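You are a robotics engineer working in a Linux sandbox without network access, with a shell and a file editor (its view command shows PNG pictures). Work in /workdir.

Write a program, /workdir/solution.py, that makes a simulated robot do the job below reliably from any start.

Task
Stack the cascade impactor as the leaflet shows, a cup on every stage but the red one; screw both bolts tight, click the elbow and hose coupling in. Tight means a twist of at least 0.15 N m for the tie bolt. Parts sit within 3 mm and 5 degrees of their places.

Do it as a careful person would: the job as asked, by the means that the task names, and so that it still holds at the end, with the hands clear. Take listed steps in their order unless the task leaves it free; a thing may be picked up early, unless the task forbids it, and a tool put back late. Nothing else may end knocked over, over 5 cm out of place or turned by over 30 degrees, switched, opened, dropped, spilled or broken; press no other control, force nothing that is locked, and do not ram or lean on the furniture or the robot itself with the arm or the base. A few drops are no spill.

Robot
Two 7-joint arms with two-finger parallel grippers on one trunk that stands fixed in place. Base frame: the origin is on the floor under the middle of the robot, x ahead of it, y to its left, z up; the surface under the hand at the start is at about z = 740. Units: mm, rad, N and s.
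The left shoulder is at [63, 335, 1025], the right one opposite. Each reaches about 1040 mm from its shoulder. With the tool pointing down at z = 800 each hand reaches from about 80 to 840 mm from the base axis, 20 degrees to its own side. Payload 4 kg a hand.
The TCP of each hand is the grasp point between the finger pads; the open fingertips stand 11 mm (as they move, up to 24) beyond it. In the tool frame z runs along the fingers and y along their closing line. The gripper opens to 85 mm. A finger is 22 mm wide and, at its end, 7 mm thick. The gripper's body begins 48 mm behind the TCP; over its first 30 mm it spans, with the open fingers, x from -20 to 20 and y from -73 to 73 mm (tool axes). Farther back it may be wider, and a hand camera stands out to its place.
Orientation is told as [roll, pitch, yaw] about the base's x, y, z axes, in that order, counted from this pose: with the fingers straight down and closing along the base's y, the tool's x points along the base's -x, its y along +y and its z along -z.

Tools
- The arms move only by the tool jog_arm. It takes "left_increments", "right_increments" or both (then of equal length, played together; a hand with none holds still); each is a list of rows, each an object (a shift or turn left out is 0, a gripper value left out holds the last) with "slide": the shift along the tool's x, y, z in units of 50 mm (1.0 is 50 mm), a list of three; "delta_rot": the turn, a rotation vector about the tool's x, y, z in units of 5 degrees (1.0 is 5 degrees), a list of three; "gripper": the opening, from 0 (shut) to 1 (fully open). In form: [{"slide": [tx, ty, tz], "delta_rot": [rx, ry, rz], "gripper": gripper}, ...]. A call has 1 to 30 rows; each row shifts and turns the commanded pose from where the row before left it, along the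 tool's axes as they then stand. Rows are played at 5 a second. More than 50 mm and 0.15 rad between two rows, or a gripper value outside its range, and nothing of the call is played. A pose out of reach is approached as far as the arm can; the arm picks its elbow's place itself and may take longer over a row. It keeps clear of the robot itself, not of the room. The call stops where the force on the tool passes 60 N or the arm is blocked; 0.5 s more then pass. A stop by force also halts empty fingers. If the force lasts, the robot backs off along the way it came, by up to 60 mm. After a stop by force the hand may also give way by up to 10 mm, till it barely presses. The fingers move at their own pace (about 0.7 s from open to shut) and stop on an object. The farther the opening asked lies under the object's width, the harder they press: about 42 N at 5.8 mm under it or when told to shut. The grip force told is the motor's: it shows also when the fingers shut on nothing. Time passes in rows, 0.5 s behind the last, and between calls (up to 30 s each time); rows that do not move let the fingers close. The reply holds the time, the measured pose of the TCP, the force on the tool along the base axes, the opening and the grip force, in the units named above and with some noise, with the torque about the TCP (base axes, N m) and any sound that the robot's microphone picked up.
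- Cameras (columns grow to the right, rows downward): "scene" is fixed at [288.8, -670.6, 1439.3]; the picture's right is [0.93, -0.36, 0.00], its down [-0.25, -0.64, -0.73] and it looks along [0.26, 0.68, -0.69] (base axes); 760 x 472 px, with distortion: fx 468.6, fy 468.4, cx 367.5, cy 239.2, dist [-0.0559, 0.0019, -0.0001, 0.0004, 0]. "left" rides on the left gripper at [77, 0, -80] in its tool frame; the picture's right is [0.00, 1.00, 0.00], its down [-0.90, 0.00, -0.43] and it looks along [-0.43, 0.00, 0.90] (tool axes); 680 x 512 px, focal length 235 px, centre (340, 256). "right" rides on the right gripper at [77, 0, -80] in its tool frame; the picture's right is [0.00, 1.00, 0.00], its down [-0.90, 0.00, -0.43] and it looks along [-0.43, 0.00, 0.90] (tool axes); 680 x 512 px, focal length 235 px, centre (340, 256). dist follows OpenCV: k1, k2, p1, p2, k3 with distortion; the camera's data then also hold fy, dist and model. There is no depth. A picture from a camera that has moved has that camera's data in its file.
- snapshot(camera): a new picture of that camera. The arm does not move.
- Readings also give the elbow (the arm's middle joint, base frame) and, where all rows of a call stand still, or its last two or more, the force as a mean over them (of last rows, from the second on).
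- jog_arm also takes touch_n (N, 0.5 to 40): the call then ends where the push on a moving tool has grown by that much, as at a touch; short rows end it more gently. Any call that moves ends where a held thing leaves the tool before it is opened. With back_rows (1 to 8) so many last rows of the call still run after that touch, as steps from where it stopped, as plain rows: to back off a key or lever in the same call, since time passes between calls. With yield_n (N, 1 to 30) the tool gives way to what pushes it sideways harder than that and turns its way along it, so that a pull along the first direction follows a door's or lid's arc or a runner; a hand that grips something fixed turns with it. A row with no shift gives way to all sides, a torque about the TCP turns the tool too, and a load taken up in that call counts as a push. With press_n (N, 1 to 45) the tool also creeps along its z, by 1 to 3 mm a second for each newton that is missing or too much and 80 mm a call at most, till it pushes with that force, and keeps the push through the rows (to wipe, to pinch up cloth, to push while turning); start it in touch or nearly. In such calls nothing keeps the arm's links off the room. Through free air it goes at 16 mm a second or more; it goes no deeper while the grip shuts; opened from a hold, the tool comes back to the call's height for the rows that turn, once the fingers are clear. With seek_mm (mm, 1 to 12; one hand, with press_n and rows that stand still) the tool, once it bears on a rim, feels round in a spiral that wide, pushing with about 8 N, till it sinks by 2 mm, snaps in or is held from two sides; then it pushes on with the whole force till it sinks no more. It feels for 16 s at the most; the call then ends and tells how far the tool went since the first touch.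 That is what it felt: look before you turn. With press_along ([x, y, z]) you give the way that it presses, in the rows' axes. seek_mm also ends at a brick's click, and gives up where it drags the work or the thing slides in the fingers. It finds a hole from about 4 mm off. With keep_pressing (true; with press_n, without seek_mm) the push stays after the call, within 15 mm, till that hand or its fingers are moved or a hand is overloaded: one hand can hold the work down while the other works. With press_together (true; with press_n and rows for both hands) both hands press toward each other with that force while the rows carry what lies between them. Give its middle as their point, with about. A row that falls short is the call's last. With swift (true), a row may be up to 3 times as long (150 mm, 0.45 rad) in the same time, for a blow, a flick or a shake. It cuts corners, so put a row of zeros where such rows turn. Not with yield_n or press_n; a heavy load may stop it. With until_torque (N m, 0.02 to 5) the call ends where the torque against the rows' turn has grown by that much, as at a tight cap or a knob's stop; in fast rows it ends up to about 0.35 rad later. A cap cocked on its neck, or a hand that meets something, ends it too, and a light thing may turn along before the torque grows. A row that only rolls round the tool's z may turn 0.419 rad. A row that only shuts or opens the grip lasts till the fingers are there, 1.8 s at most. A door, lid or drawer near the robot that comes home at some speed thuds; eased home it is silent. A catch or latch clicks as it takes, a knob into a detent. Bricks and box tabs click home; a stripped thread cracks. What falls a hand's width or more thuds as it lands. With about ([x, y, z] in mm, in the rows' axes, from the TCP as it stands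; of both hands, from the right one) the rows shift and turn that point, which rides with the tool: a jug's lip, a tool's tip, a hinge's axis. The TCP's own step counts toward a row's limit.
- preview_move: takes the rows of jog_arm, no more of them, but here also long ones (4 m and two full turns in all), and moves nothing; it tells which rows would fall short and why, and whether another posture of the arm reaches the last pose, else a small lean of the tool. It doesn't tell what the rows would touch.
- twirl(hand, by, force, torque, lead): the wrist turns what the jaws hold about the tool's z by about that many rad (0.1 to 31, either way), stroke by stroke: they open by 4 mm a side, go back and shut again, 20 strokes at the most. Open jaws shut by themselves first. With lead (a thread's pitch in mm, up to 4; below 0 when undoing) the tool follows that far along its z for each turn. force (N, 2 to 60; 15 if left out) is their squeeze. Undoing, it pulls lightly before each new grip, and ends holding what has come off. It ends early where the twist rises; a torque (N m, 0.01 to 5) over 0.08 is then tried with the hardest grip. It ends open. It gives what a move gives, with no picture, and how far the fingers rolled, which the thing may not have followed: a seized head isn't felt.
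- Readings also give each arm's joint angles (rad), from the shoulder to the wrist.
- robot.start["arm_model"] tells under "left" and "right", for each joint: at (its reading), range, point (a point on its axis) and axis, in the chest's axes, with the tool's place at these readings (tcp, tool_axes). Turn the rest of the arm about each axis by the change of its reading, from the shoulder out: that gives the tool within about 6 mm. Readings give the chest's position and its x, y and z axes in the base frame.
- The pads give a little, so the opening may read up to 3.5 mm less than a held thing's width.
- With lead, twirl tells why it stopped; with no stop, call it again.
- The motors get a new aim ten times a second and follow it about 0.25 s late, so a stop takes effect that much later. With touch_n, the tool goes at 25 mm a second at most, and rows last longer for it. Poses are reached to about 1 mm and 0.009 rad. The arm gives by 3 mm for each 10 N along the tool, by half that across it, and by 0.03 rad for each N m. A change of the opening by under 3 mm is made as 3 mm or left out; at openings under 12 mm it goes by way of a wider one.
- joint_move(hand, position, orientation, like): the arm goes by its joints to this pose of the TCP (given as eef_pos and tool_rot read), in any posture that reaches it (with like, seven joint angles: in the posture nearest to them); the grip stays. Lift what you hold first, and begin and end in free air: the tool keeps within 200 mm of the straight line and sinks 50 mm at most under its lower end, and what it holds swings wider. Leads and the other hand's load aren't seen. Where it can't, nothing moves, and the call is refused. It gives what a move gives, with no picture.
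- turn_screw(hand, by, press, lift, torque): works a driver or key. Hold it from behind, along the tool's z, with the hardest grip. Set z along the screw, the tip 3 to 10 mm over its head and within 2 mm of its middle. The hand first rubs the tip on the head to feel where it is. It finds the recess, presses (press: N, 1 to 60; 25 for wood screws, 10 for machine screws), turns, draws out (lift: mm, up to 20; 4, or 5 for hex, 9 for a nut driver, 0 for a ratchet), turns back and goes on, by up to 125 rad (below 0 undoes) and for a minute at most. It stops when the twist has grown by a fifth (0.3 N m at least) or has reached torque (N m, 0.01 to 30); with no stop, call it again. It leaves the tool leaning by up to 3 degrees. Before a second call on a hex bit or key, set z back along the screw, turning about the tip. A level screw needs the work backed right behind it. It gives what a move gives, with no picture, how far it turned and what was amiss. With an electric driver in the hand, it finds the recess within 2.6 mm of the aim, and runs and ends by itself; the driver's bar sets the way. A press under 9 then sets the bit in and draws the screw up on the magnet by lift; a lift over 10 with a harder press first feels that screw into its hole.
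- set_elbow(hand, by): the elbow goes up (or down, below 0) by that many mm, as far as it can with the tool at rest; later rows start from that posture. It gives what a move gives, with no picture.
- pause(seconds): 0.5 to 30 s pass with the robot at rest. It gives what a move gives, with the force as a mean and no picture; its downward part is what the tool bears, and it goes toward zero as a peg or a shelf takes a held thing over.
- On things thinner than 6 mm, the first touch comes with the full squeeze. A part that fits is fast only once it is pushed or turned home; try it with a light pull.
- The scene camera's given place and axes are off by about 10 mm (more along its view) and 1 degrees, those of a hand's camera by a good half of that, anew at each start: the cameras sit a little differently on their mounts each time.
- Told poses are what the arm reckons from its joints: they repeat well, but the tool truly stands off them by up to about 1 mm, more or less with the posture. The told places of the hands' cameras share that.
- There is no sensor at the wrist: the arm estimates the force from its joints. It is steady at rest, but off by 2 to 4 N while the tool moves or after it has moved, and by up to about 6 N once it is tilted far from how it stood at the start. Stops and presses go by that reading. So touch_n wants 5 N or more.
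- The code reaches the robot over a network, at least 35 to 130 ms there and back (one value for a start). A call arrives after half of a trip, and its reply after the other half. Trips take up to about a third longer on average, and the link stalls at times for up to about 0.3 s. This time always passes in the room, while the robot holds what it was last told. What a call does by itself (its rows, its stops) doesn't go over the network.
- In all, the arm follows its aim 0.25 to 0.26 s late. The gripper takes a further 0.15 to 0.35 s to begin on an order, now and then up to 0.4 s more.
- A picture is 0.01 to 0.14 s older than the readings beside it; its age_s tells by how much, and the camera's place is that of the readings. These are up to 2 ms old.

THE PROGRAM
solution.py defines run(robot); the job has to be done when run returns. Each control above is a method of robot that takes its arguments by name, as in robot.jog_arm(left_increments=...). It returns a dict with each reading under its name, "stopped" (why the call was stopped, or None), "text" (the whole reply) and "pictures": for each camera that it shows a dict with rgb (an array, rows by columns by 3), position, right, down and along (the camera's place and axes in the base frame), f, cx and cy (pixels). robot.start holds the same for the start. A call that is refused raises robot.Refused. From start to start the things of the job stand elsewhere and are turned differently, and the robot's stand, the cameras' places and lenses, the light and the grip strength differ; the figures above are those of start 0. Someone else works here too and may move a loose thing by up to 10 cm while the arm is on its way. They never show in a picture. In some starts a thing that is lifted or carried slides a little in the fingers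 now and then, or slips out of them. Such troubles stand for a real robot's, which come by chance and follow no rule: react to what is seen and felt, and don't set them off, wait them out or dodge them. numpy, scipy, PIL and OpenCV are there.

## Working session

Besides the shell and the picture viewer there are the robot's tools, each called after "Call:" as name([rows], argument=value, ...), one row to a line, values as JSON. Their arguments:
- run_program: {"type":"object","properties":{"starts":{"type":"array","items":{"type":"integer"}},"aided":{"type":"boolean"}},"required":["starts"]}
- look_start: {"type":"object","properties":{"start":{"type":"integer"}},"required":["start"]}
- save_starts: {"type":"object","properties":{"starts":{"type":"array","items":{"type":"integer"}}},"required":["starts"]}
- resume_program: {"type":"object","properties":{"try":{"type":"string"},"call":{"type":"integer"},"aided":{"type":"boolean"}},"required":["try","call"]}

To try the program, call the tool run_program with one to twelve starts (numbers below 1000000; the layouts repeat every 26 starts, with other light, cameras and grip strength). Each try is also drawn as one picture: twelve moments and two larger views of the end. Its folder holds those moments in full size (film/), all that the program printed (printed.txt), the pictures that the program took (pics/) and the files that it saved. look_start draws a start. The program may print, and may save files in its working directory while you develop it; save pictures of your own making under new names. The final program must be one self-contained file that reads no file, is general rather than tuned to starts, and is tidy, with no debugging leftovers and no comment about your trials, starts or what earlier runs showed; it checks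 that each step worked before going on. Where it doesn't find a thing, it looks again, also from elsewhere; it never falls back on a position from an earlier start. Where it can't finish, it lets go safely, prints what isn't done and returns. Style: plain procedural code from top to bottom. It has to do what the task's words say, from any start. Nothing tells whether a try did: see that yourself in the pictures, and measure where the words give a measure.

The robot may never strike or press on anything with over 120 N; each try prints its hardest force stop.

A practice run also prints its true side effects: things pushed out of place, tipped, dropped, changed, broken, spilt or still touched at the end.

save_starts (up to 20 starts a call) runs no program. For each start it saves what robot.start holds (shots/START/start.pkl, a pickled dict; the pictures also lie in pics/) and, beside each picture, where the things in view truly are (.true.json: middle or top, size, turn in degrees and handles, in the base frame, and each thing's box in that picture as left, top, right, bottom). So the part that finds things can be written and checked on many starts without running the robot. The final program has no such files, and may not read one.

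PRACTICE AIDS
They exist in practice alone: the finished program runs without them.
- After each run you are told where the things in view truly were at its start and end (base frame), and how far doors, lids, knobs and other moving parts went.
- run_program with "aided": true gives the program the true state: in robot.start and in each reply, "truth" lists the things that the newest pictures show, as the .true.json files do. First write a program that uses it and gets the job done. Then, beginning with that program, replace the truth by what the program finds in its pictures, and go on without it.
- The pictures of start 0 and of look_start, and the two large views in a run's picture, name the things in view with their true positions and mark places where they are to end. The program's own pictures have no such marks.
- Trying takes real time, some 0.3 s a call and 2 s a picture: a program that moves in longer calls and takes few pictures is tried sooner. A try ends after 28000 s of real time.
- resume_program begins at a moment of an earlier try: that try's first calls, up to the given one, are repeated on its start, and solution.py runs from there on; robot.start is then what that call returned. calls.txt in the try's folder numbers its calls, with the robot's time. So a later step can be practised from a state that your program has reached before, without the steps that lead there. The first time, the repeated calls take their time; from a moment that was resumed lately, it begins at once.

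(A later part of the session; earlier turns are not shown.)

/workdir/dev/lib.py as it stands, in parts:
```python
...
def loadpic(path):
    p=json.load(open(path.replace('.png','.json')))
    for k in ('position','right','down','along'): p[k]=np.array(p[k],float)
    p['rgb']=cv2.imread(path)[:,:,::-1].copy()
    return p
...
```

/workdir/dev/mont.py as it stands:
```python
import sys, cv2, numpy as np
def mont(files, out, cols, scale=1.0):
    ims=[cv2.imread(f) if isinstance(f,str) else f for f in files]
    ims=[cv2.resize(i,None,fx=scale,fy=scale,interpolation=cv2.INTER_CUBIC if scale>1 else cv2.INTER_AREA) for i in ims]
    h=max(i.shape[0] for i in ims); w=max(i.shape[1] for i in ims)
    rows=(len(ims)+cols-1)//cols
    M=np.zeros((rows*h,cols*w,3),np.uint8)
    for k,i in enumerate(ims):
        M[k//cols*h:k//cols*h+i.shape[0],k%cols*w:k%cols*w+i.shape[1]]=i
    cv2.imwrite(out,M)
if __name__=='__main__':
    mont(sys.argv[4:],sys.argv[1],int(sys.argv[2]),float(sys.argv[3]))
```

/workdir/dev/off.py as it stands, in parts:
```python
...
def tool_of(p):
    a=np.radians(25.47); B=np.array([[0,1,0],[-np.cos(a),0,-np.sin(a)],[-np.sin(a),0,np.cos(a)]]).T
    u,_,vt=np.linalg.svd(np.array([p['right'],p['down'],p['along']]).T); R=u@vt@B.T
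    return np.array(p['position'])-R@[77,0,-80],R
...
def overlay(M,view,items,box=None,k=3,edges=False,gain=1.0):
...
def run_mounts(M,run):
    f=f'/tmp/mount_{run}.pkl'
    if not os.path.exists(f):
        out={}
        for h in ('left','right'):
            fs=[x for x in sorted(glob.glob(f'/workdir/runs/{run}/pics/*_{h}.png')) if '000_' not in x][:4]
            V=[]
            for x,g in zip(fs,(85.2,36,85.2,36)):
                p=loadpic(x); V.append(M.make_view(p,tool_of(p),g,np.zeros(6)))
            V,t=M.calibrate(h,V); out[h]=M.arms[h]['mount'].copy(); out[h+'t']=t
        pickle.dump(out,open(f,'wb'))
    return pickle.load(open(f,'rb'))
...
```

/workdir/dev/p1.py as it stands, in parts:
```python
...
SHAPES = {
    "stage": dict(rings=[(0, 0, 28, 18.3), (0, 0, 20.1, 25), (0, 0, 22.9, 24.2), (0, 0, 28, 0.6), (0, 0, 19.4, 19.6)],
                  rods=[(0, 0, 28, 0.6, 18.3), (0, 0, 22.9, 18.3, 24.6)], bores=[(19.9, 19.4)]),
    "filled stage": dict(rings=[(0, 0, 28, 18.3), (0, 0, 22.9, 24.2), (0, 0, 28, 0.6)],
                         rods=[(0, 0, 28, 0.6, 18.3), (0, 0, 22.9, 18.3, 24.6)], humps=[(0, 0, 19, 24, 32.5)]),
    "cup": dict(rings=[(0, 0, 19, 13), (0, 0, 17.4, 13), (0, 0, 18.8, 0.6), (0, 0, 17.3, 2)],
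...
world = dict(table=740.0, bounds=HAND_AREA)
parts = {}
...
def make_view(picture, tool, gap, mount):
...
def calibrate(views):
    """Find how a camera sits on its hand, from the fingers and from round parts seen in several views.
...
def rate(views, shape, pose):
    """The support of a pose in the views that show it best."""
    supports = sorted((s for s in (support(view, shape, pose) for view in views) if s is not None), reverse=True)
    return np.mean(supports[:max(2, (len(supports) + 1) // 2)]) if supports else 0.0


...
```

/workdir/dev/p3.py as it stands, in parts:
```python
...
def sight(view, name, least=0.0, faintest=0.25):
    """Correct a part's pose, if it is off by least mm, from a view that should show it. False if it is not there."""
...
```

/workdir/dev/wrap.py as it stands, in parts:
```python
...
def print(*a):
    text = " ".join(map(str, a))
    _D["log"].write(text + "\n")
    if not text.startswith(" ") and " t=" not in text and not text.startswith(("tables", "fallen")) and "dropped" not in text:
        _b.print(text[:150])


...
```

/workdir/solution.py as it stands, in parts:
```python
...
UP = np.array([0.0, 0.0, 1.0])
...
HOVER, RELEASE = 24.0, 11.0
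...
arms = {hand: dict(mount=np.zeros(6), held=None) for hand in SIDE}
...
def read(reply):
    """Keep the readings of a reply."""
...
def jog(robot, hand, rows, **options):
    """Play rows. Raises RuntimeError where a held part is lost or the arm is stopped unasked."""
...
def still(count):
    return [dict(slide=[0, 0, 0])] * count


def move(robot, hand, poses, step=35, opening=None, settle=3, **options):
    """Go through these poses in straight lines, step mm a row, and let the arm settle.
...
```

View /workdir/view/a.png

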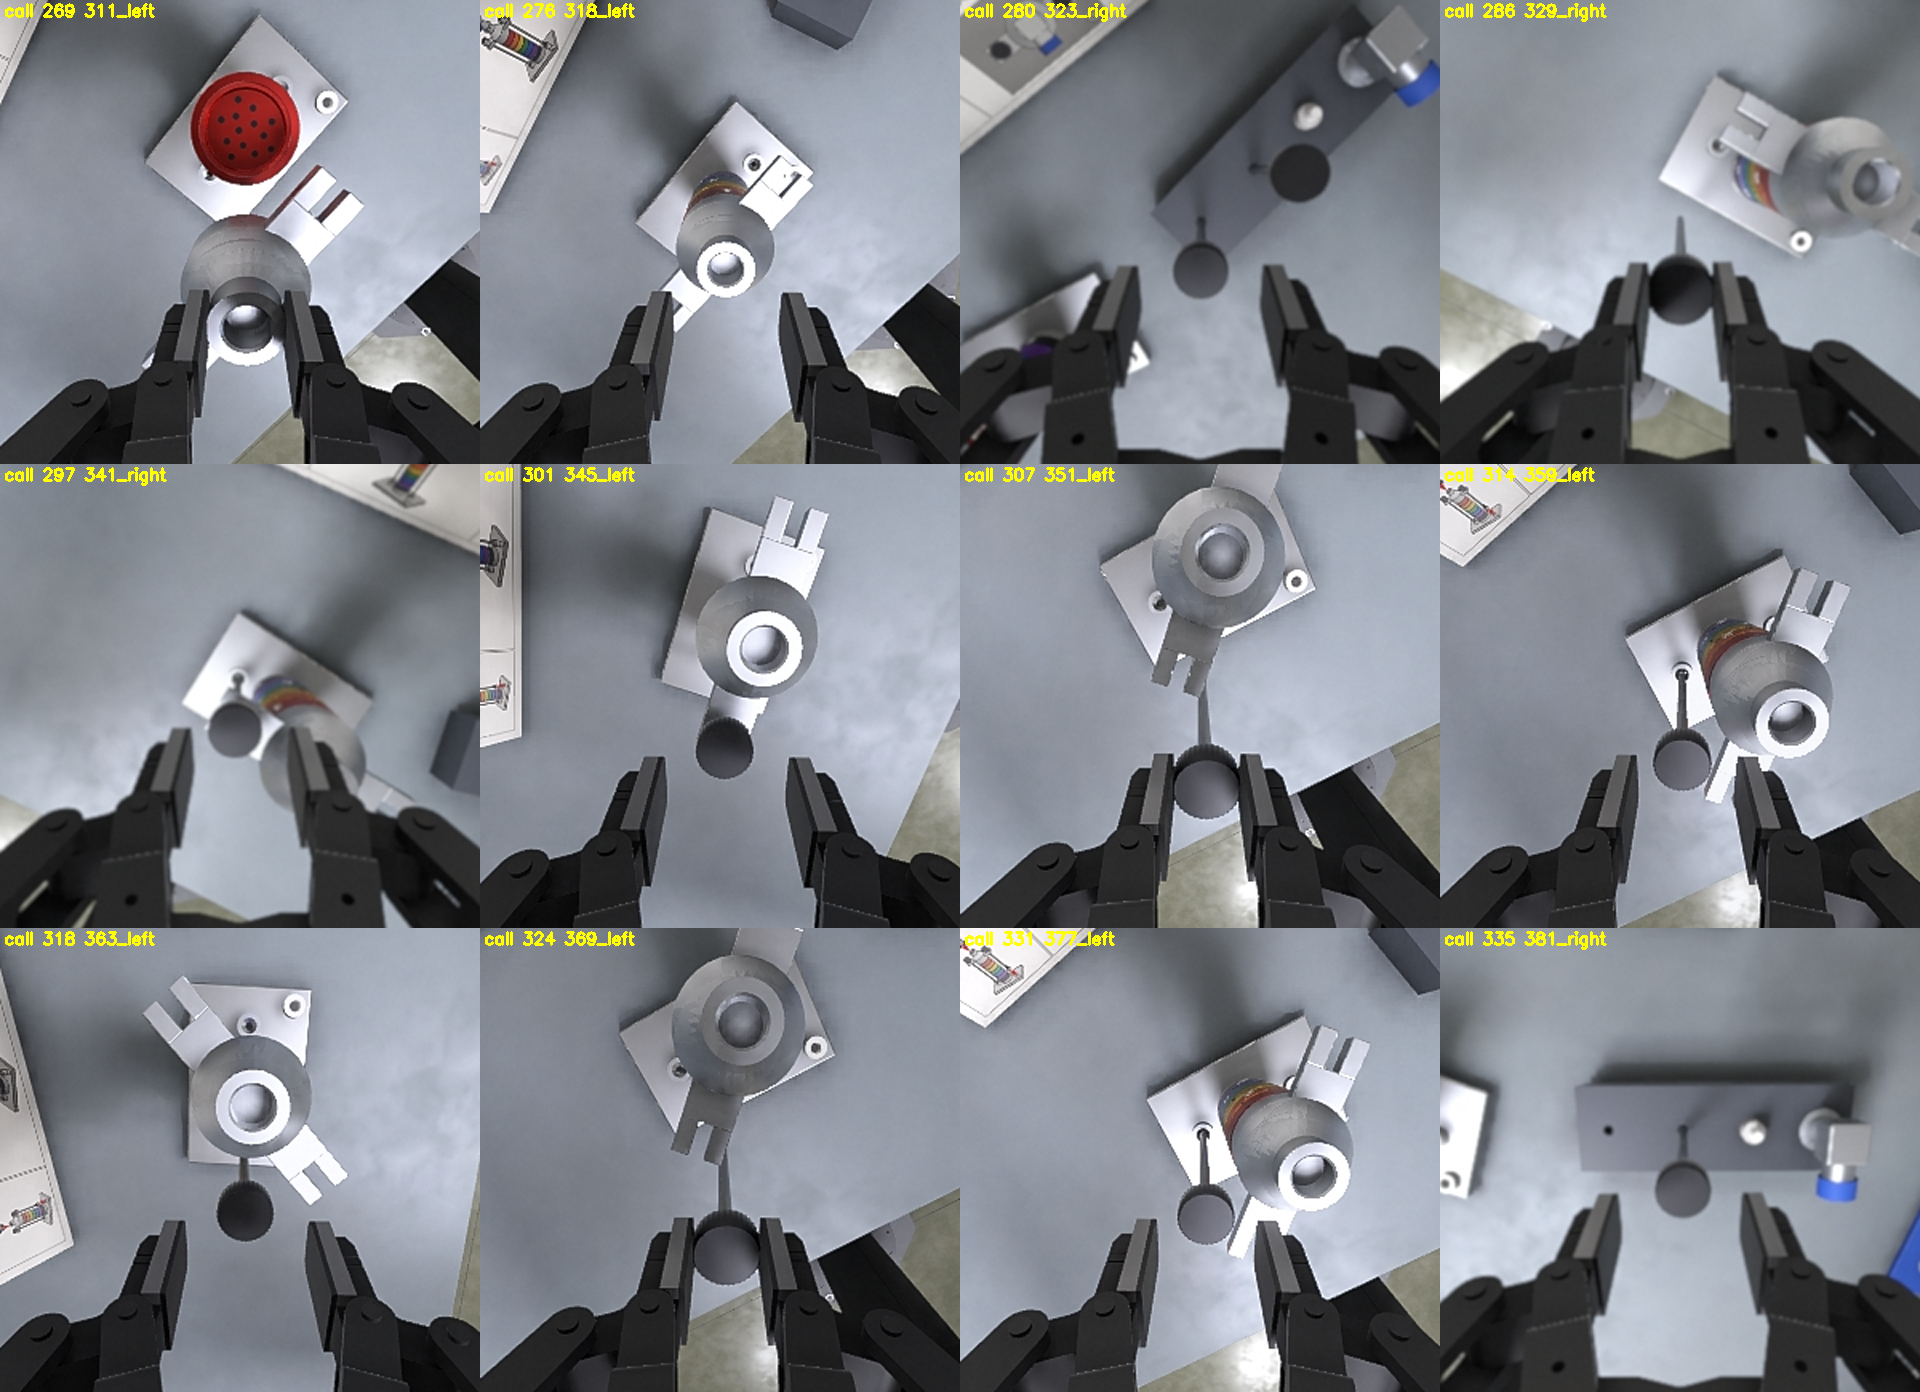

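```bash
cd /workdir; tail -32 runs/035_start201/calls.txt | tr '\n' ';'; echo; ls runs/035_start201/film; cat runs/035_start201/printed.txt; cat dev/wrap.py; cat dev/build.sh; sed -n 60,100p dev/off.py
```

```text
338 1077.8 s jog_arm;339 1081.3 s jog_arm;340 1084.3 s jog_arm;341 1086.2 s jog_arm;342 1087.3 s jog_arm;343 1089.2 s jog_arm;344 1090.9 s jog_arm;345 1092.1 s jog_arm;346 1094.1 s jog_arm;347 1098.7 s jog_arm;348 1098.8 s snapshot;349 1100.9 s jog_arm;350 1104.3 s jog_arm;351 1109.9 s jog_arm;352 1111.3 s jog_arm;353 1115.3 s jog_arm;354 1115.5 s snapshot;355 1117.2 s jog_arm;356 1119.0 s jog_arm;357 1120.8 s jog_arm;358 1122.5 s jog_arm;359 1124.8 s jog_arm;360 1128.3 s jog_arm;361 1131.3 s jog_arm;362 1133.1 s jog_arm;363 1134.3 s jog_arm;364 1136.1 s jog_arm;365 1137.9 s jog_arm;366 1139.8 s jog_arm;367 1141.8 s jog_arm;368 1145.9 s jog_arm;369 1147.0 s joint_move;
00_0s.png
01_43s.png
02_82s.png
03_126s.png
04_158s.png
05_239s.png
06_302s.png
07_416s.png
08_514s.png
09_777s.png
10_986s.png
11_1147s.png
purple slipped out of the fingers; trying again
bolt 2 slipped out of the fingers; trying again
The impactor is assembled.


# ---- development wrapper
import builtins as _b, pickle as _p, base64 as _64, time as _t, traceback as _tb
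RESUME = None
ONLY = None
_run, _install, _tighten, _ready, _next_cup = run, install, tighten, get_ready, next_cup
_D = dict(calls=0, step=0, log=None)


def print(*a):
    text = " ".join(map(str, a))
    _D["log"].write(text + "\n")
    if not text.startswith(" ") and " t=" not in text and not text.startswith(("tables", "fallen")) and "dropped" not in text:
        _b.print(text[:150])


class _Proxy:
    def __init__(self, robot):
        self.r, self.start, self.Refused = robot, robot.start, robot.Refused

    def __getattr__(self, name):
        def call(**k):
            _D["calls"] += 1
            reply = getattr(self.r, name)(**k)
            heard = [l for l in reply["text"].split("\n") if "heard" in l]
            if name == "snapshot": print(f"    [{_D['calls']}] pic {k['camera']} gap {reply[k['camera'] + '_finger_gap'] if k['camera'] != 'scene' and k['camera'] + '_finger_gap' in reply else ''}")
            if heard or reply["stopped"]: print(f"    [{_D['calls']}] {name} {(reply['stopped'] or '')[:160]} {heard or ''}")
            if name == "jog_arm" and max(reply["left_elbow"][1], -reply["right_elbow"][1]) > 490: print("    elbow out", reply["left_elbow"], reply["right_elbow"])
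            return reply
        return call


def _step(f):
    def g(robot, name):
        _D["step"] += 1
        if RESUME and _D["step"] < RESUME["step"]:
            return
        if ONLY and name not in ONLY:
            if f is _install:
                parts[f"{kind_of(name)} ghost {name}"] = parts[name]
                parts[name] = place_for(name); stack.append(name)
            return
        state = dict(arms=arms, world={k: v for k, v in world.items() if k not in ("reply", "truth", "found")}, parts=parts, stack=stack, astray=astray, step=_D["step"], calls=_D["calls"])
        _p.dump(state, open(f"state_{_D['step']:02d}.pkl", "wb"))
        print(f" == step {_D['step']} {name} call {_D['calls']} real {_t.time() - _D['t0']:.0f} cpu {_t.process_time():.0f}")
        f(robot, name)
    return g


install, tighten = _step(_install), _step(_tighten)


def next_cup():
    return "cup" if RESUME and _D["step"] + 1 < RESUME["step"] else _next_cup()


def get_ready(robot):
    if not RESUME:
        return _ready(robot)
    for hand in arms:
        arms[hand].update(RESUME["arms"][hand])
    astray.update(RESUME.get("astray", [RESUME["name"]] if "name" in RESUME else []))
    world.update(RESUME["world"]); parts.update(RESUME["parts"]); stack.extend(RESUME["stack"]); _D["calls"] = RESUME["calls"]
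    world["reply"] = robot.start


def run(robot):
    np.set_printoptions(suppress=True, legacy="1.25", linewidth=200)
    _D.update(log=open("log.txt", "w", buffering=1), t0=_t.time())
    try:
        _run(_Proxy(robot))
    except Exception:
        print(_tb.format_exc()); _b.print(_tb.format_exc()[-700:])
    _b.print("clock", world["reply"]["clock"], "real", round(_t.time() - _D["t0"]), "cpu", round(_t.process_time()))
#!/bin/bash
# build.sh: dev build (log.txt, states) | build.sh clean | build.sh resume RUN STEP
cd /workdir
cat dev/p1.py dev/p2.py dev/p3.py > dev/sol.py
if [ "$1" = clean ]; then grep -v '# DBG$' dev/sol.py > solution.py
else cat dev/sol.py dev/wrap.py > solution.py; fi
if [ "$1" = resume ]; then python - "$2" "$3" <<'PY'
import sys,base64,pickle
raw=open(f'runs/{sys.argv[1]}/state_{int(sys.argv[2]):02d}.pkl','rb').read()
s=open('solution.py').read().replace('RESUME = None','RESUME = _p.loads(_64.b64decode("%s"))'%base64.b64encode(raw).decode())
open('solution.py','w').write(s); print('resume at call',pickle.loads(raw)['calls'])
PY
fi
python -m py_compile solution.py; wc -l solution.py
        pickle.dump(out,open(f,'wb'))
    return pickle.load(open(f,'rb'))
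def rview(M,run,n,gap):
    f=glob.glob(f'/workdir/runs/{run}/pics/{n:03d}_*.png')[0]; h='left' if 'left' in f else 'right'
    p=loadpic(f); return M.make_view(p,tool_of(p),gap,run_mounts(M,run)[h])
import re
def picfile(run,call):
    calls=[int(m) for m in re.findall(r'\[(\d+)\] pic',open(f'/workdir/runs/{run}/log.txt').read())]
    fs=[f for f in sorted(glob.glob(f'/workdir/runs/{run}/pics/*.png')) if '/000_' not in f]
    return fs[calls.index(call)]
def restore(M,run,step):
    st=pickle.load(open(f'/workdir/runs/{run}/state_{step:02d}.pkl','rb'))
    M.parts.clear(); M.parts.update(st['parts']); M.stack[:]=st['stack']; M.world.update(st['world']); M.world['truth']=[]
    for h in M.SIDE: M.arms[h].update(st['arms'][h])
def cview(M,run,call,gap):
    f=picfile(run,call); h='left' if 'left' in f else 'right'
    p=loadpic(f); return M.make_view(p,tool_of(p),gap,M.arms[h]['mount'])
```

View /workdir/runs/035_start201/film.png

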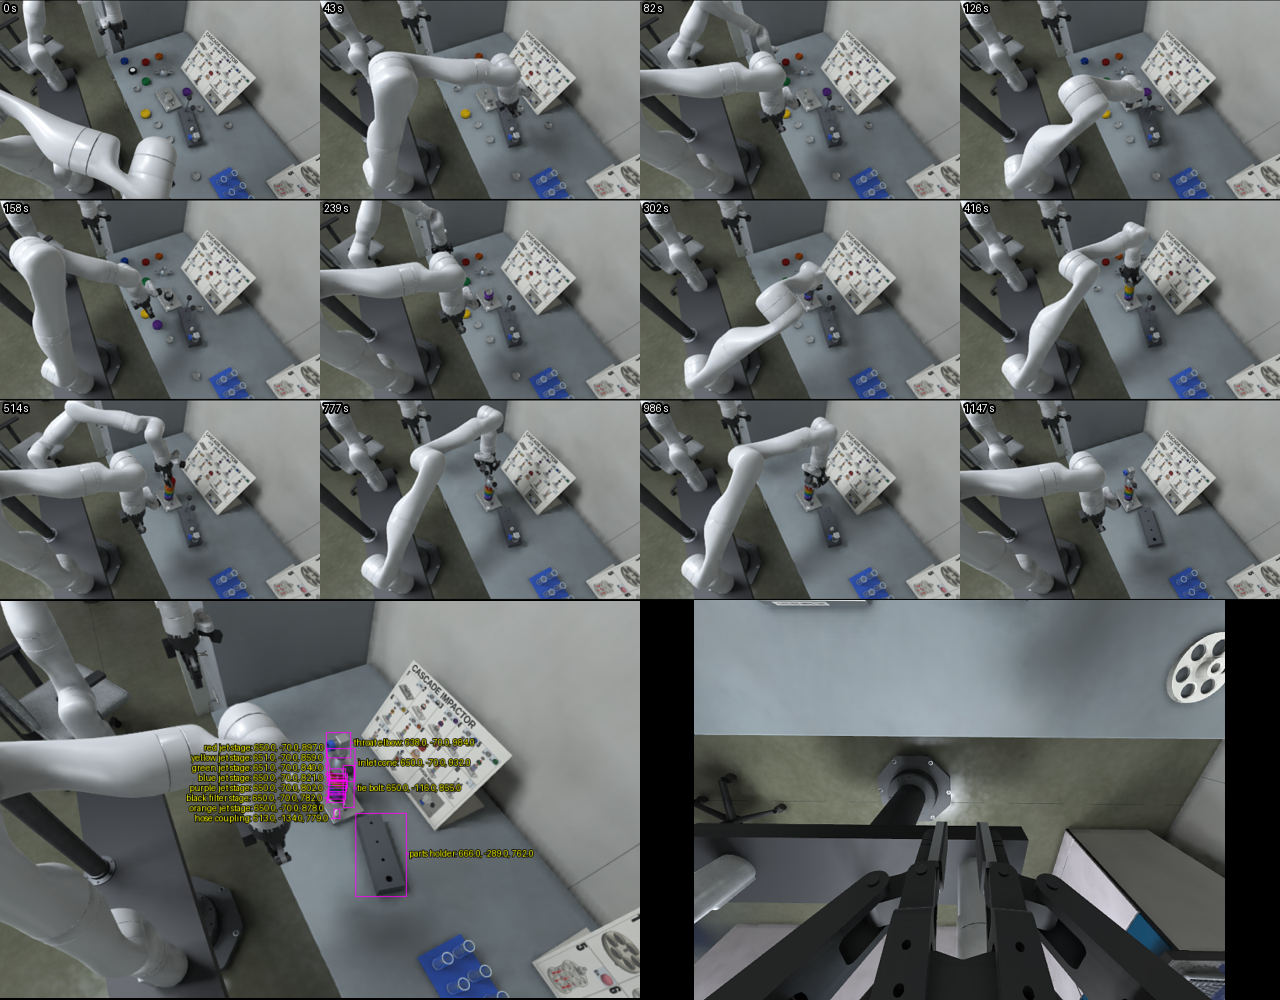

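```bash
cd /workdir; sed -n '/^def click_in/,/^def in_countersink/p' dev/p3.py; for r in runs/028_* runs/034_*; do echo $r; sed -n '/step 20/,$p' $r/log.txt | grep -E "press|pull|rest|heard" | cut -c1-130; done | head -120
```

```text
def click_in(robot, hand):
    """Push a part home from the mouth of its place, try it with a light pull, and push it home again."""
    arm = arms[hand]
    snapped = press(robot, hand, 22, 15) or press(robot, hand, 32, 15)
    print("    press", arm["pose"][0].round(1), arm["force"])  # DBG
    press(robot, hand, 1, 12)
    seated, pull = arm["pose"][0][2], 1.5 * UP @ arm["aim"][1] / 50
    popped = "heard: pop" in jog(robot, hand, [dict(slide=pull.tolist())] * 3 + still(3))["text"]
    fast = snapped and not popped and arm["pose"][0][2] < seated + 3.6
    print("    pull", round(arm["pose"][0][2] - seated, 1), arm["force"])  # DBG
    jog(robot, hand, [dict(slide=(-pull).tolist())] * 3)
    press(robot, hand, 10, 6)
    press(robot, hand, 1, 6)
    print("    rest", arm["pose"][0].round(1), arm["force"])  # DBG
    return fast


def in_countersink(robot, hand, stance, goal):
runs/028_start16
    [339] jog_arm  ['heard: snap']
    press [ 1.6  1.2 -1.4] [-7.8 -1.5 22. ]
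    pull 0.2 [ 1.4  2.3 -5. ]
    rest [ 0.7  0.6 -1.3] [-1.6  0.1  0.9]
runs/028_start17
    [340] jog_arm  ['heard: snap']
    press [ 1.3  0.5 -0.4] [-7.6 -2.7 22.8]
    pull 1.1 [ 0.2 -2.2 -8.4]
    rest [ 1.   1.2 -0.3] [-0.1 -0.1  3.1]
runs/028_start18
    [333] jog_arm  ['heard: snap']
    press [1.3 2.3 1.4] [-3.5  1.8 22.2]
    pull 0.2 [ 3.   4.4 -4.4]
    rest [0.5 0.6 1.1] [ 2.   2.1 -0.6]
runs/028_start20
    [332] jog_arm  ['heard: snap']
    press [ 1.   2.3 -0.6] [-6.2 -1.2 21.1]
    pull 0.1 [ 0.9  1.4 -4.9]
    rest [ 0.4  1.1 -0.9] [-1.3 -0.4 -0.4]
runs/028_start21
    [336] jog_arm  ['heard: snap']
    press [ 1.4  1.1 -0.5] [-7.5 -3.3 22. ]
    pull 0.3 [ 2.3  2.7 -5.1]
    rest [ 0.7  0.7 -0.3] [0.2 1.7 0.2]
runs/028_start23
    [382] jog_arm  ['heard: snap']
    press [ 1.   0.7 -0.2] [-3.3 -4.2 21.5]
    pull 0.0 [ 3.6  0.8 -6.5]
    rest [ 0.9  0.2 -0.3] [ 0.6 -0.2 -0.5]
runs/028_start24
    [341] jog_arm  ['heard: snap']
    press [ 1.1  1.9 -1.5] [-2.8 -2.4 21.9]
    pull 0.2 [ 5.7  2.7 -5.5]
    rest [ 0.5  1.  -1.5] [3.5 2.2 0.1]
runs/028_start25
    [399] jog_arm  ['heard: snap']
    press [ 0.4  0.1 -0.5] [-8.1 -4.6 22.9]
    pull 1.1 [ 0.1 -0.1 -7.9]
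    rest [ 0.2  0.6 -0.3] [0.6 0.3 1.6]
runs/028_start59
    [347] jog_arm  ['heard: snap']
    press [ 0.9  1.6 -0.2] [-6.3 -3.8 21.6]
    pull 0.2 [ 2.2  2.3 -4.6]
    rest [ 0.4  1.  -0.5] [-0.4 -0.1 -1. ]
runs/034_start53
    [553] jog_arm  ['heard: snap']
    press [ 1.   2.1 -1. ] [-6.6  0.6 21.5]
    pull 0.1 [ 1.3  5.  -6.2]
    rest [ 0.4  0.7 -1.1] [-1.9  2.3  1.7]
runs/034_start56
    [530] jog_arm  ['heard: snap']
    press [ 1.3  0.3 -0.2] [-7.   0.  22.1]
    pull 0.1 [ 2.3  3.  -4.3]
    rest [ 0.7  0.5 -0. ] [ 0.   1.2 -0.2]
runs/034_start57
runs/034_start58
    [610] jog_arm  ['heard: snap']
    press [ 0.2  0.7 -0.2] [-7.9 -1.8 21. ]
    pull 0.1 [-0.6  3.3 -5.1]
    rest [-0.2  0.9 -0.1] [-2.7  2.6  0.6]
runs/034_start60
    [475] jog_arm  ['heard: snap']
    press [ 1.3  1.7 -0.6] [-6.6 -3.4 22.9]
    pull 0.2 [ 1.8  2.7 -4.9]
    rest [ 0.7  1.  -0.6] [ 0.  -0.5  0.3]
runs/034_start61
    [781] jog_arm  ['heard: snap']
    press [0.6 1.1 0.4] [-6.  -3.5 22.1]
    pull 0.0 [ 2.9  3.5 -6.3]
    rest [0.2 0.6 0.5] [0.9 2.3 1.2]
```

```bash
cd /workdir; for r in runs/028_* runs/034_* runs/032_*; do echo -n "$r: "; sed -n '/== step .* bolt 1/,/tighten\|== step 17/p' $r/log.txt | grep -iE "check|placed|sits" | cut -c1-130 | tr '\n' '|'; echo; done | head -40; sed -n '/^def check_place/,/^def put(/p' dev/p3.py
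```

```text
runs/028_start16: 
runs/028_start17: 
runs/028_start18: 
runs/028_start20: 
runs/028_start21: 
runs/028_start23: 
runs/028_start24: 
runs/028_start25: 
runs/028_start59: 
runs/034_start53: 
runs/034_start56: 
runs/034_start57: 
runs/034_start58: 
runs/034_start60: 
runs/034_start61: 
runs/032_start14: 
runs/032_start15: 
runs/032_start26: 
runs/032_start27: 
runs/032_start28: 
runs/032_start29: 
def check_place(robot, hand, name):
    """Raises RuntimeError unless the part is seen where it was let go."""
    goal = parts[name]
    if not sight(look(robot, hand), name):
        raise RuntimeError(f"{name} is not seen in its place")
    offset, twist = relative(goal, parts[name])
    if np.linalg.norm(offset) > 2.8 or abs(yaw_of(twist)) > 0.05:
        raise RuntimeError(f"{name} does not sit in its place")


def put(robot, hand, name):
```

```bash
cd /workdir; cp solution.py dev/sol_035_clean.py; ls runs/035_start201/pics | tail -4; cat > dev/clicktest.py <<'EOF'


def run(robot):
    np.set_printoptions(suppress=True, legacy="1.25", linewidth=200)
    read(robot.start)
    hand = "right"
    arm = arms[hand]
    arm["aim"] = arm["pose"]
    def tell(tag, r):
        s = robot.snapshot(camera=hand)
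        t = [x for x in s.get("truth", []) if "coupl" in str(x)]
        print(tag, arm["pose"][0].round(1), arm["force"], arm["gap"], [l for l in r["text"].split("\n") if "heard" in l or "stopped" in l], [str(x)[:120] for x in t])
    def pr(f, n):
        r = jog(robot, hand, still(n), press_n=f, press_along=(-UP @ arm["aim"][1]).tolist()); arm["aim"] = arm["pose"]; tell(f"press {f}", r)
    tell("start", robot.start)
    pr(22, 15); pr(1, 12)
    pull = 1.5 * UP @ arm["aim"][1] / 50
    tell("pull", jog(robot, hand, [dict(slide=pull.tolist())] * 3 + still(3)))
    tell("back", jog(robot, hand, [dict(slide=(-pull).tolist())] * 3))
    pr(10, 6); pr(1, 6)
    tell("open", jog(robot, hand, [dict(gripper=(arm["gap"] + RELEASE) / 85)]))
    tell("rise", move(robot, hand, [(arm["aim"][0] + 45 * UP, arm["aim"][1])], step=15))
EOF
dev/build.sh clean; cat dev/clicktest.py >> solution.py
```

```text
398_right.json
398_right.png
405_right.json
405_right.png
1530 solution.py
```

Call:
resume_program(try="035_start201", call=359, aided=true)

```text
start 201: the program ran to its end; ended at 1142 s after 17 calls; force stops 0; side effects: none; picture: runs/036_start201/film.png
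truly, at the start (base frame, mm): black filter stage middle [537.0, 238.0, 753.0], turned 3.0 degrees; collection cup middle [565.0, -527.0, 746.0], turned -162.0 degrees; purple jet stage middle [779.0, -72.0, 753.0], turned 145.0 degrees; collection cup middle [789.0, -211.0, 746.0], turned -25.0 degrees; blue jet stage middle [519.0, 350.0, 753.0], turned -139.0 degrees; collection cup middle [536.0, -306.0, 746.0], turned -137.0 degrees; green jet stage middle [582.0, 114.0, 753.0], turned -110.0 degrees; collection cup middle [515.0, -201.0, 746.0], turned -164.0 degrees; yellow jet stage middle [481.0, -106.0, 753.0], turned 129.0 degrees; collection cup middle [504.0, 84.0, 746.0], turned -95.0 degrees; orange jet stage middle [760.0, 287.0, 753.0], turned -58.0 degrees; collection cup middle [874.0, -373.0, 746.0], turned 69.0 degrees; red jet stage middle [650.0, 276.0, 753.0], turned 141.0 degrees; inlet cone middle [718.0, 132.0, 769.0], turned -26.0 degrees; tie bolt middle [687.0, -207.0, 838.0], turned -104.0 degrees; tie bolt middle [672.0, -265.0, 838.0], turned -104.0 degrees
truly, at the end (base frame, mm): black filter stage middle [650.0, -70.0, 782.0], turned -117.0 degrees; purple jet stage middle [650.0, -70.0, 802.0], turned -95.0 degrees; collection cup middle [650.0, -70.0, 815.0], turned -11.0 degrees; blue jet stage middle [650.0, -70.0, 821.0], turned 101.0 degrees; green jet stage middle [651.0, -70.0, 840.0], turned -125.0 degrees; collection cup middle [651.0, -69.0, 873.0], turned -149.0 degrees; yellow jet stage middle [651.0, -70.0, 859.0], turned 129.0 degrees; collection cup middle [651.0, -69.0, 892.0], turned -111.0 degrees; orange jet stage middle [650.0, -70.0, 878.0], turned -88.0 degrees; collection cup middle [650.0, -70.0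, 796.0], turned 134.0 degrees; red jet stage middle [650.0, -70.0, 897.0], turned 80.0 degrees; inlet cone middle [650.0, -70.0, 932.0], turned -90.0 degrees; tie bolt middle [650.0, -24.0, 855.0], turned -104.0 degrees; tie bolt middle [650.0, -116.0, 855.0], turned -79.0 degrees; throat elbow middle [638.0, -70.0, 984.0], turned -89.0 degrees; hose coupling middle [613.0, -134.0, 779.0], turned -170.0 degrees
start [ 611.8 -139.1  815.8] [-2.  -2.6  7.7] 8.4 [] []
press 22 [ 612.9 -137.6  808.5] [-4.7 -1.3 21.8] 8.4 ['heard: snap'] []
press 1 [ 612.  -137.8  808.6] [ 2.   1.1 -0.1] 7.9 [] []
pull [ 611.2 -138.3  810.4] [ 1.8  1.6 -3.7] 7.9 [] []
back [ 611.5 -138.3  810.5] [-2.5  0.   1.3] 7.9 [] []
press 10 [ 611.8 -138.4  810.6] [-3.5 -0.1  8.8] 7.9 [] []
press 1 [ 611.7 -138.4  810.6] [0.5 1.7 0.2] 7.9 [] []
open [ 611.9 -138.5  810.6] [-1.2 -0.6  3.8] 19.1 [] []
rise [ 611.8 -138.5  856.9] [-2.5 -1.6  2.7] 19.1 [] []
```

```bash
cd /workdir; tail -3 solution.py | cut -c1-150; sed -i 's/    pr(10, 6); pr(1, 6)/    pr(22, 10); pr(1, 12)/' dev/clicktest.py; dev/build.sh clean; cat dev/clicktest.py >> solution.py; tail -6 solution.py | cut -c1-150
```

```text
    pr(10, 6); pr(1, 6)
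    tell("open", jog(robot, hand, [dict(gripper=(arm["gap"] + RELEASE) / 85)]))
    tell("rise", move(robot, hand, [(arm["aim"][0] + 45 * UP, arm["aim"][1])], step=15))
1530 solution.py
    pull = 1.5 * UP @ arm["aim"][1] / 50
    tell("pull", jog(robot, hand, [dict(slide=pull.tolist())] * 3 + still(3)))
    tell("back", jog(robot, hand, [dict(slide=(-pull).tolist())] * 3))
    pr(22, 10); pr(1, 12)
    tell("open", jog(robot, hand, [dict(gripper=(arm["gap"] + RELEASE) / 85)]))
    tell("rise", move(robot, hand, [(arm["aim"][0] + 45 * UP, arm["aim"][1])], step=15))
```

Call:
resume_program(try="035_start201", call=359, aided=true)

```text
start 201: the program ran to its end; ended at 1145 s after 17 calls; force stops 0; side effects: none; picture: runs/037_start201/film.png
truly, at the start (base frame, mm): black filter stage middle [537.0, 238.0, 753.0], turned 3.0 degrees; collection cup middle [565.0, -527.0, 746.0], turned -162.0 degrees; purple jet stage middle [779.0, -72.0, 753.0], turned 145.0 degrees; collection cup middle [789.0, -211.0, 746.0], turned -25.0 degrees; blue jet stage middle [519.0, 350.0, 753.0], turned -139.0 degrees; collection cup middle [536.0, -306.0, 746.0], turned -137.0 degrees; green jet stage middle [582.0, 114.0, 753.0], turned -110.0 degrees; collection cup middle [515.0, -201.0, 746.0], turned -164.0 degrees; yellow jet stage middle [481.0, -106.0, 753.0], turned 129.0 degrees; collection cup middle [504.0, 84.0, 746.0], turned -95.0 degrees; orange jet stage middle [760.0, 287.0, 753.0], turned -58.0 degrees; collection cup middle [874.0, -373.0, 746.0], turned 69.0 degrees; red jet stage middle [650.0, 276.0, 753.0], turned 141.0 degrees; inlet cone middle [718.0, 132.0, 769.0], turned -26.0 degrees; tie bolt middle [687.0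, -207.0, 838.0], turned -104.0 degrees; tie bolt middle [672.0, -265.0, 838.0], turned -104.0 degrees
truly, at the end (base frame, mm): black filter stage middle [650.0, -70.0, 782.0], turned -117.0 degrees; purple jet stage middle [650.0, -70.0, 802.0], turned -95.0 degrees; blue jet stage middle [650.0, -70.0, 821.0], turned 101.0 degrees; green jet stage middle [651.0, -70.0, 840.0], turned -125.0 degrees; yellow jet stage middle [651.0, -70.0, 859.0], turned 129.0 degrees; orange jet stage middle [650.0, -70.0, 878.0], turned -88.0 degrees; red jet stage middle [650.0, -70.0, 897.0], turned 80.0 degrees; tie bolt middle [650.0, -116.0, 855.0], turned -79.0 degrees; throat elbow middle [638.0, -70.0, 984.0], turned -89.0 degrees; hose coupling middle [613.0, -134.0, 777.0], turned -170.0 degrees; impactor base middle [650.0, -70.0, 758.0], turned -90.0 degrees; parts holder middle [666.0, -289.0, 762.0], turned -104.0 degrees; leaflet middle [950.0, -79.0, 873.0], turned -89.0 degrees
start [ 611.8 -139.1  815.8] [-2.  -2.6  7.7] 8.4 [] ["{'name': 'hose coupling', 'centre': [613.0, -134.0, 784.0], 'size': [17.0, 17.0, 38.0], 'yaw': -162.0, 'tilt': 1, 'foot_"]
press 22 [ 612.8 -137.6  808.5] [-6.9 -2.5 22.7] 8.4 ['heard: snap'] ["{'name': 'hose coupling', 'centre': [614.0, -133.0, 777.0], 'size': [17.0, 17.0, 38.0], 'yaw': -168.0, 'tilt': 4, 'foot_"]
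press 1 [ 612.1 -137.8  808.6] [-0.3  0.1  1.4] 7.9 [] ["{'name': 'hose coupling', 'centre': [613.0, -133.0, 777.0], 'size': [17.0, 17.0, 38.0], 'yaw': -168.0, 'tilt': 2, 'foot_"]
pull [ 611.1 -138.3  810.2] [ 1.6  1.2 -4.3] 7.9 [] ["{'name': 'hose coupling', 'centre': [613.0, -134.0, 779.0], 'size': [17.0, 17.0, 38.0], 'yaw': -170.0, 'tilt': 1, 'foot_"]
back [ 611.4 -138.4  810.3] [-2.4 -1.1  2.7] 7.9 [] ["{'name': 'hose coupling', 'centre': [613.0, -134.0, 779.0], 'size': [17.0, 17.0, 38.0], 'yaw': -170.0, 'tilt': 1, 'foot_"]
press 22 [ 612.  -138.6  808.5] [-6.9 -2.9 21.1] 7.9 [] ["{'name': 'hose coupling', 'centre': [613.0, -134.0, 777.0], 'size': [17.0, 17.0, 38.0], 'yaw': -170.0, 'tilt': 1, 'foot_"]
press 1 [ 611.8 -138.4  808.7] [-0.3 -1.3 -0.7] 7.9 [] ["{'name': 'hose coupling', 'centre': [613.0, -134.0, 777.0], 'size': [17.0, 17.0, 38.0], 'yaw': -170.0, 'tilt': 1, 'foot_"]
open [ 612.  -138.4  808.9] [-0.8 -1.7  4.2] 19.1 [] ["{'name': 'hose coupling', 'centre': [613.0, -134.0, 777.0], 'size': [17.0, 17.0, 38.0], 'yaw': -170.0, 'tilt': 1, 'foot_"]
rise [ 611.5 -138.9  855.4] [-1.3 -0.6  2.2] 19.1 [] ["{'name': 'hose coupling', 'centre': [613.0, -134.0, 777.0], 'size': [17.0, 17.0, 38.0], 'yaw': -170.0, 'tilt': 1, 'foot_"]
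```

```bash
cd /workdir; dev/build.sh clean; cd dev; python - <<'EOF'
s=open('off.py').read()
s=s.replace("V,t=M.calibrate(h,V); out[h]=M.arms[h]['mount'].copy(); out[h+'t']=t","out[h],out[h+'t']=M.calibrate(V)")
s+='''
def uview(M,run,call,gap):
    calls=[int(l.split()[0]) for l in open(f'/workdir/runs/{run}/calls.txt') if 'snapshot' in l]
    fs=[f for f in sorted(glob.glob(f'/workdir/runs/{run}/pics/*.png')) if '/000_' not in f]
    f=fs[calls.index(call)]; h='left' if 'left' in f else 'right'
    p=loadpic(f); return M.make_view(p,tool_of(p),gap,run_mounts(M,run)[h])
'''
open('off.py','w').write(s)
EOF
cat > t17.py <<'EOF'
from off import *
sys.path.insert(0,'/workdir'); import solution as M
run='035_start204'; mt=run_mounts(M,run); print(mt)
T=(mt['leftt']+mt['rightt'])/2; M.world['table']=T
M.parts['base']=(np.r_[650,30,T],np.eye(3)); 
ims=[]
for call,gap in ((297,35),(301,44),(314,35),(318,44),(331,35),(348,35),(352,33),(366,33)):
    v=uview(M,run,call,gap); n='bolt 1' if call<340 or call==352 else 'bolt 2'
    goal=(np.r_[650,30+(46 if n=='bolt 1' else -46),T+28],np.eye(3)); M.parts[n]=goal
    ok=M.sight(v,n); print(call,ok,(M.parts[n][0]-goal[0]).round(1),round(M.rate([v],M.SHAPES['knob'],M.parts[n]),2),'eye',(v['eye']-goal[0]).round(), 'tool',v['tool'][0].round(1))
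    ims.append(overlay(M,v,[(M.SHAPES['knob'],M.parts[n])],k=380))
mont(ims,'/workdir/view/a.png',4)
EOF
python t17.py
```

```text
1530 solution.py
{'left': array([ 8.05016127, -2.60490206, -9.96190542,  0.00408102,  0.00293181, -0.00783456]), 'leftt': 740.0977603973516, 'right': array([  0.47035566,   0.56176987, -14.6752599 ,   0.00126068,  -0.00246407,   0.0082171 ]), 'rightt': 735.8878469799974}
297 True [-1.3  2.4  0. ] 0.6 eye [ 38.  23. 347.] tool [ 645.3   73.8 1000.9]
301 True [-1.2  2.1  0. ] 0.61 eye [ 18. -61. 335.] tool [647.9  80.3 997.7]
314 True [-2.6  2.6  0. ] 0.71 eye [ 59. -32. 332.] tool [648.4  76.1 995. ]
318 True [-2.1  2.4  0. ] 0.66 eye [  0. -63. 337.] tool [647.7  80.8 999.4]
331 True [-2.9  2.9  0. ] 0.71 eye [ 57. -28. 336.] tool [646.5  79.3 999. ]
348 True [-4.4  4.1  0. ] 0.61 eye [ 45.  30. 334.] tool [642.8 -14.9 992.9]
352 True [-3.1  2.8  0. ] 0.68 eye [ 68. -25. 334.] tool [ 647.4   79.2 1002.4]
366 True [-7.3  2.9  0. ] 0.63 eye [ 54.  35. 336.] tool [ 644.9  -12.5 1000.3]
```

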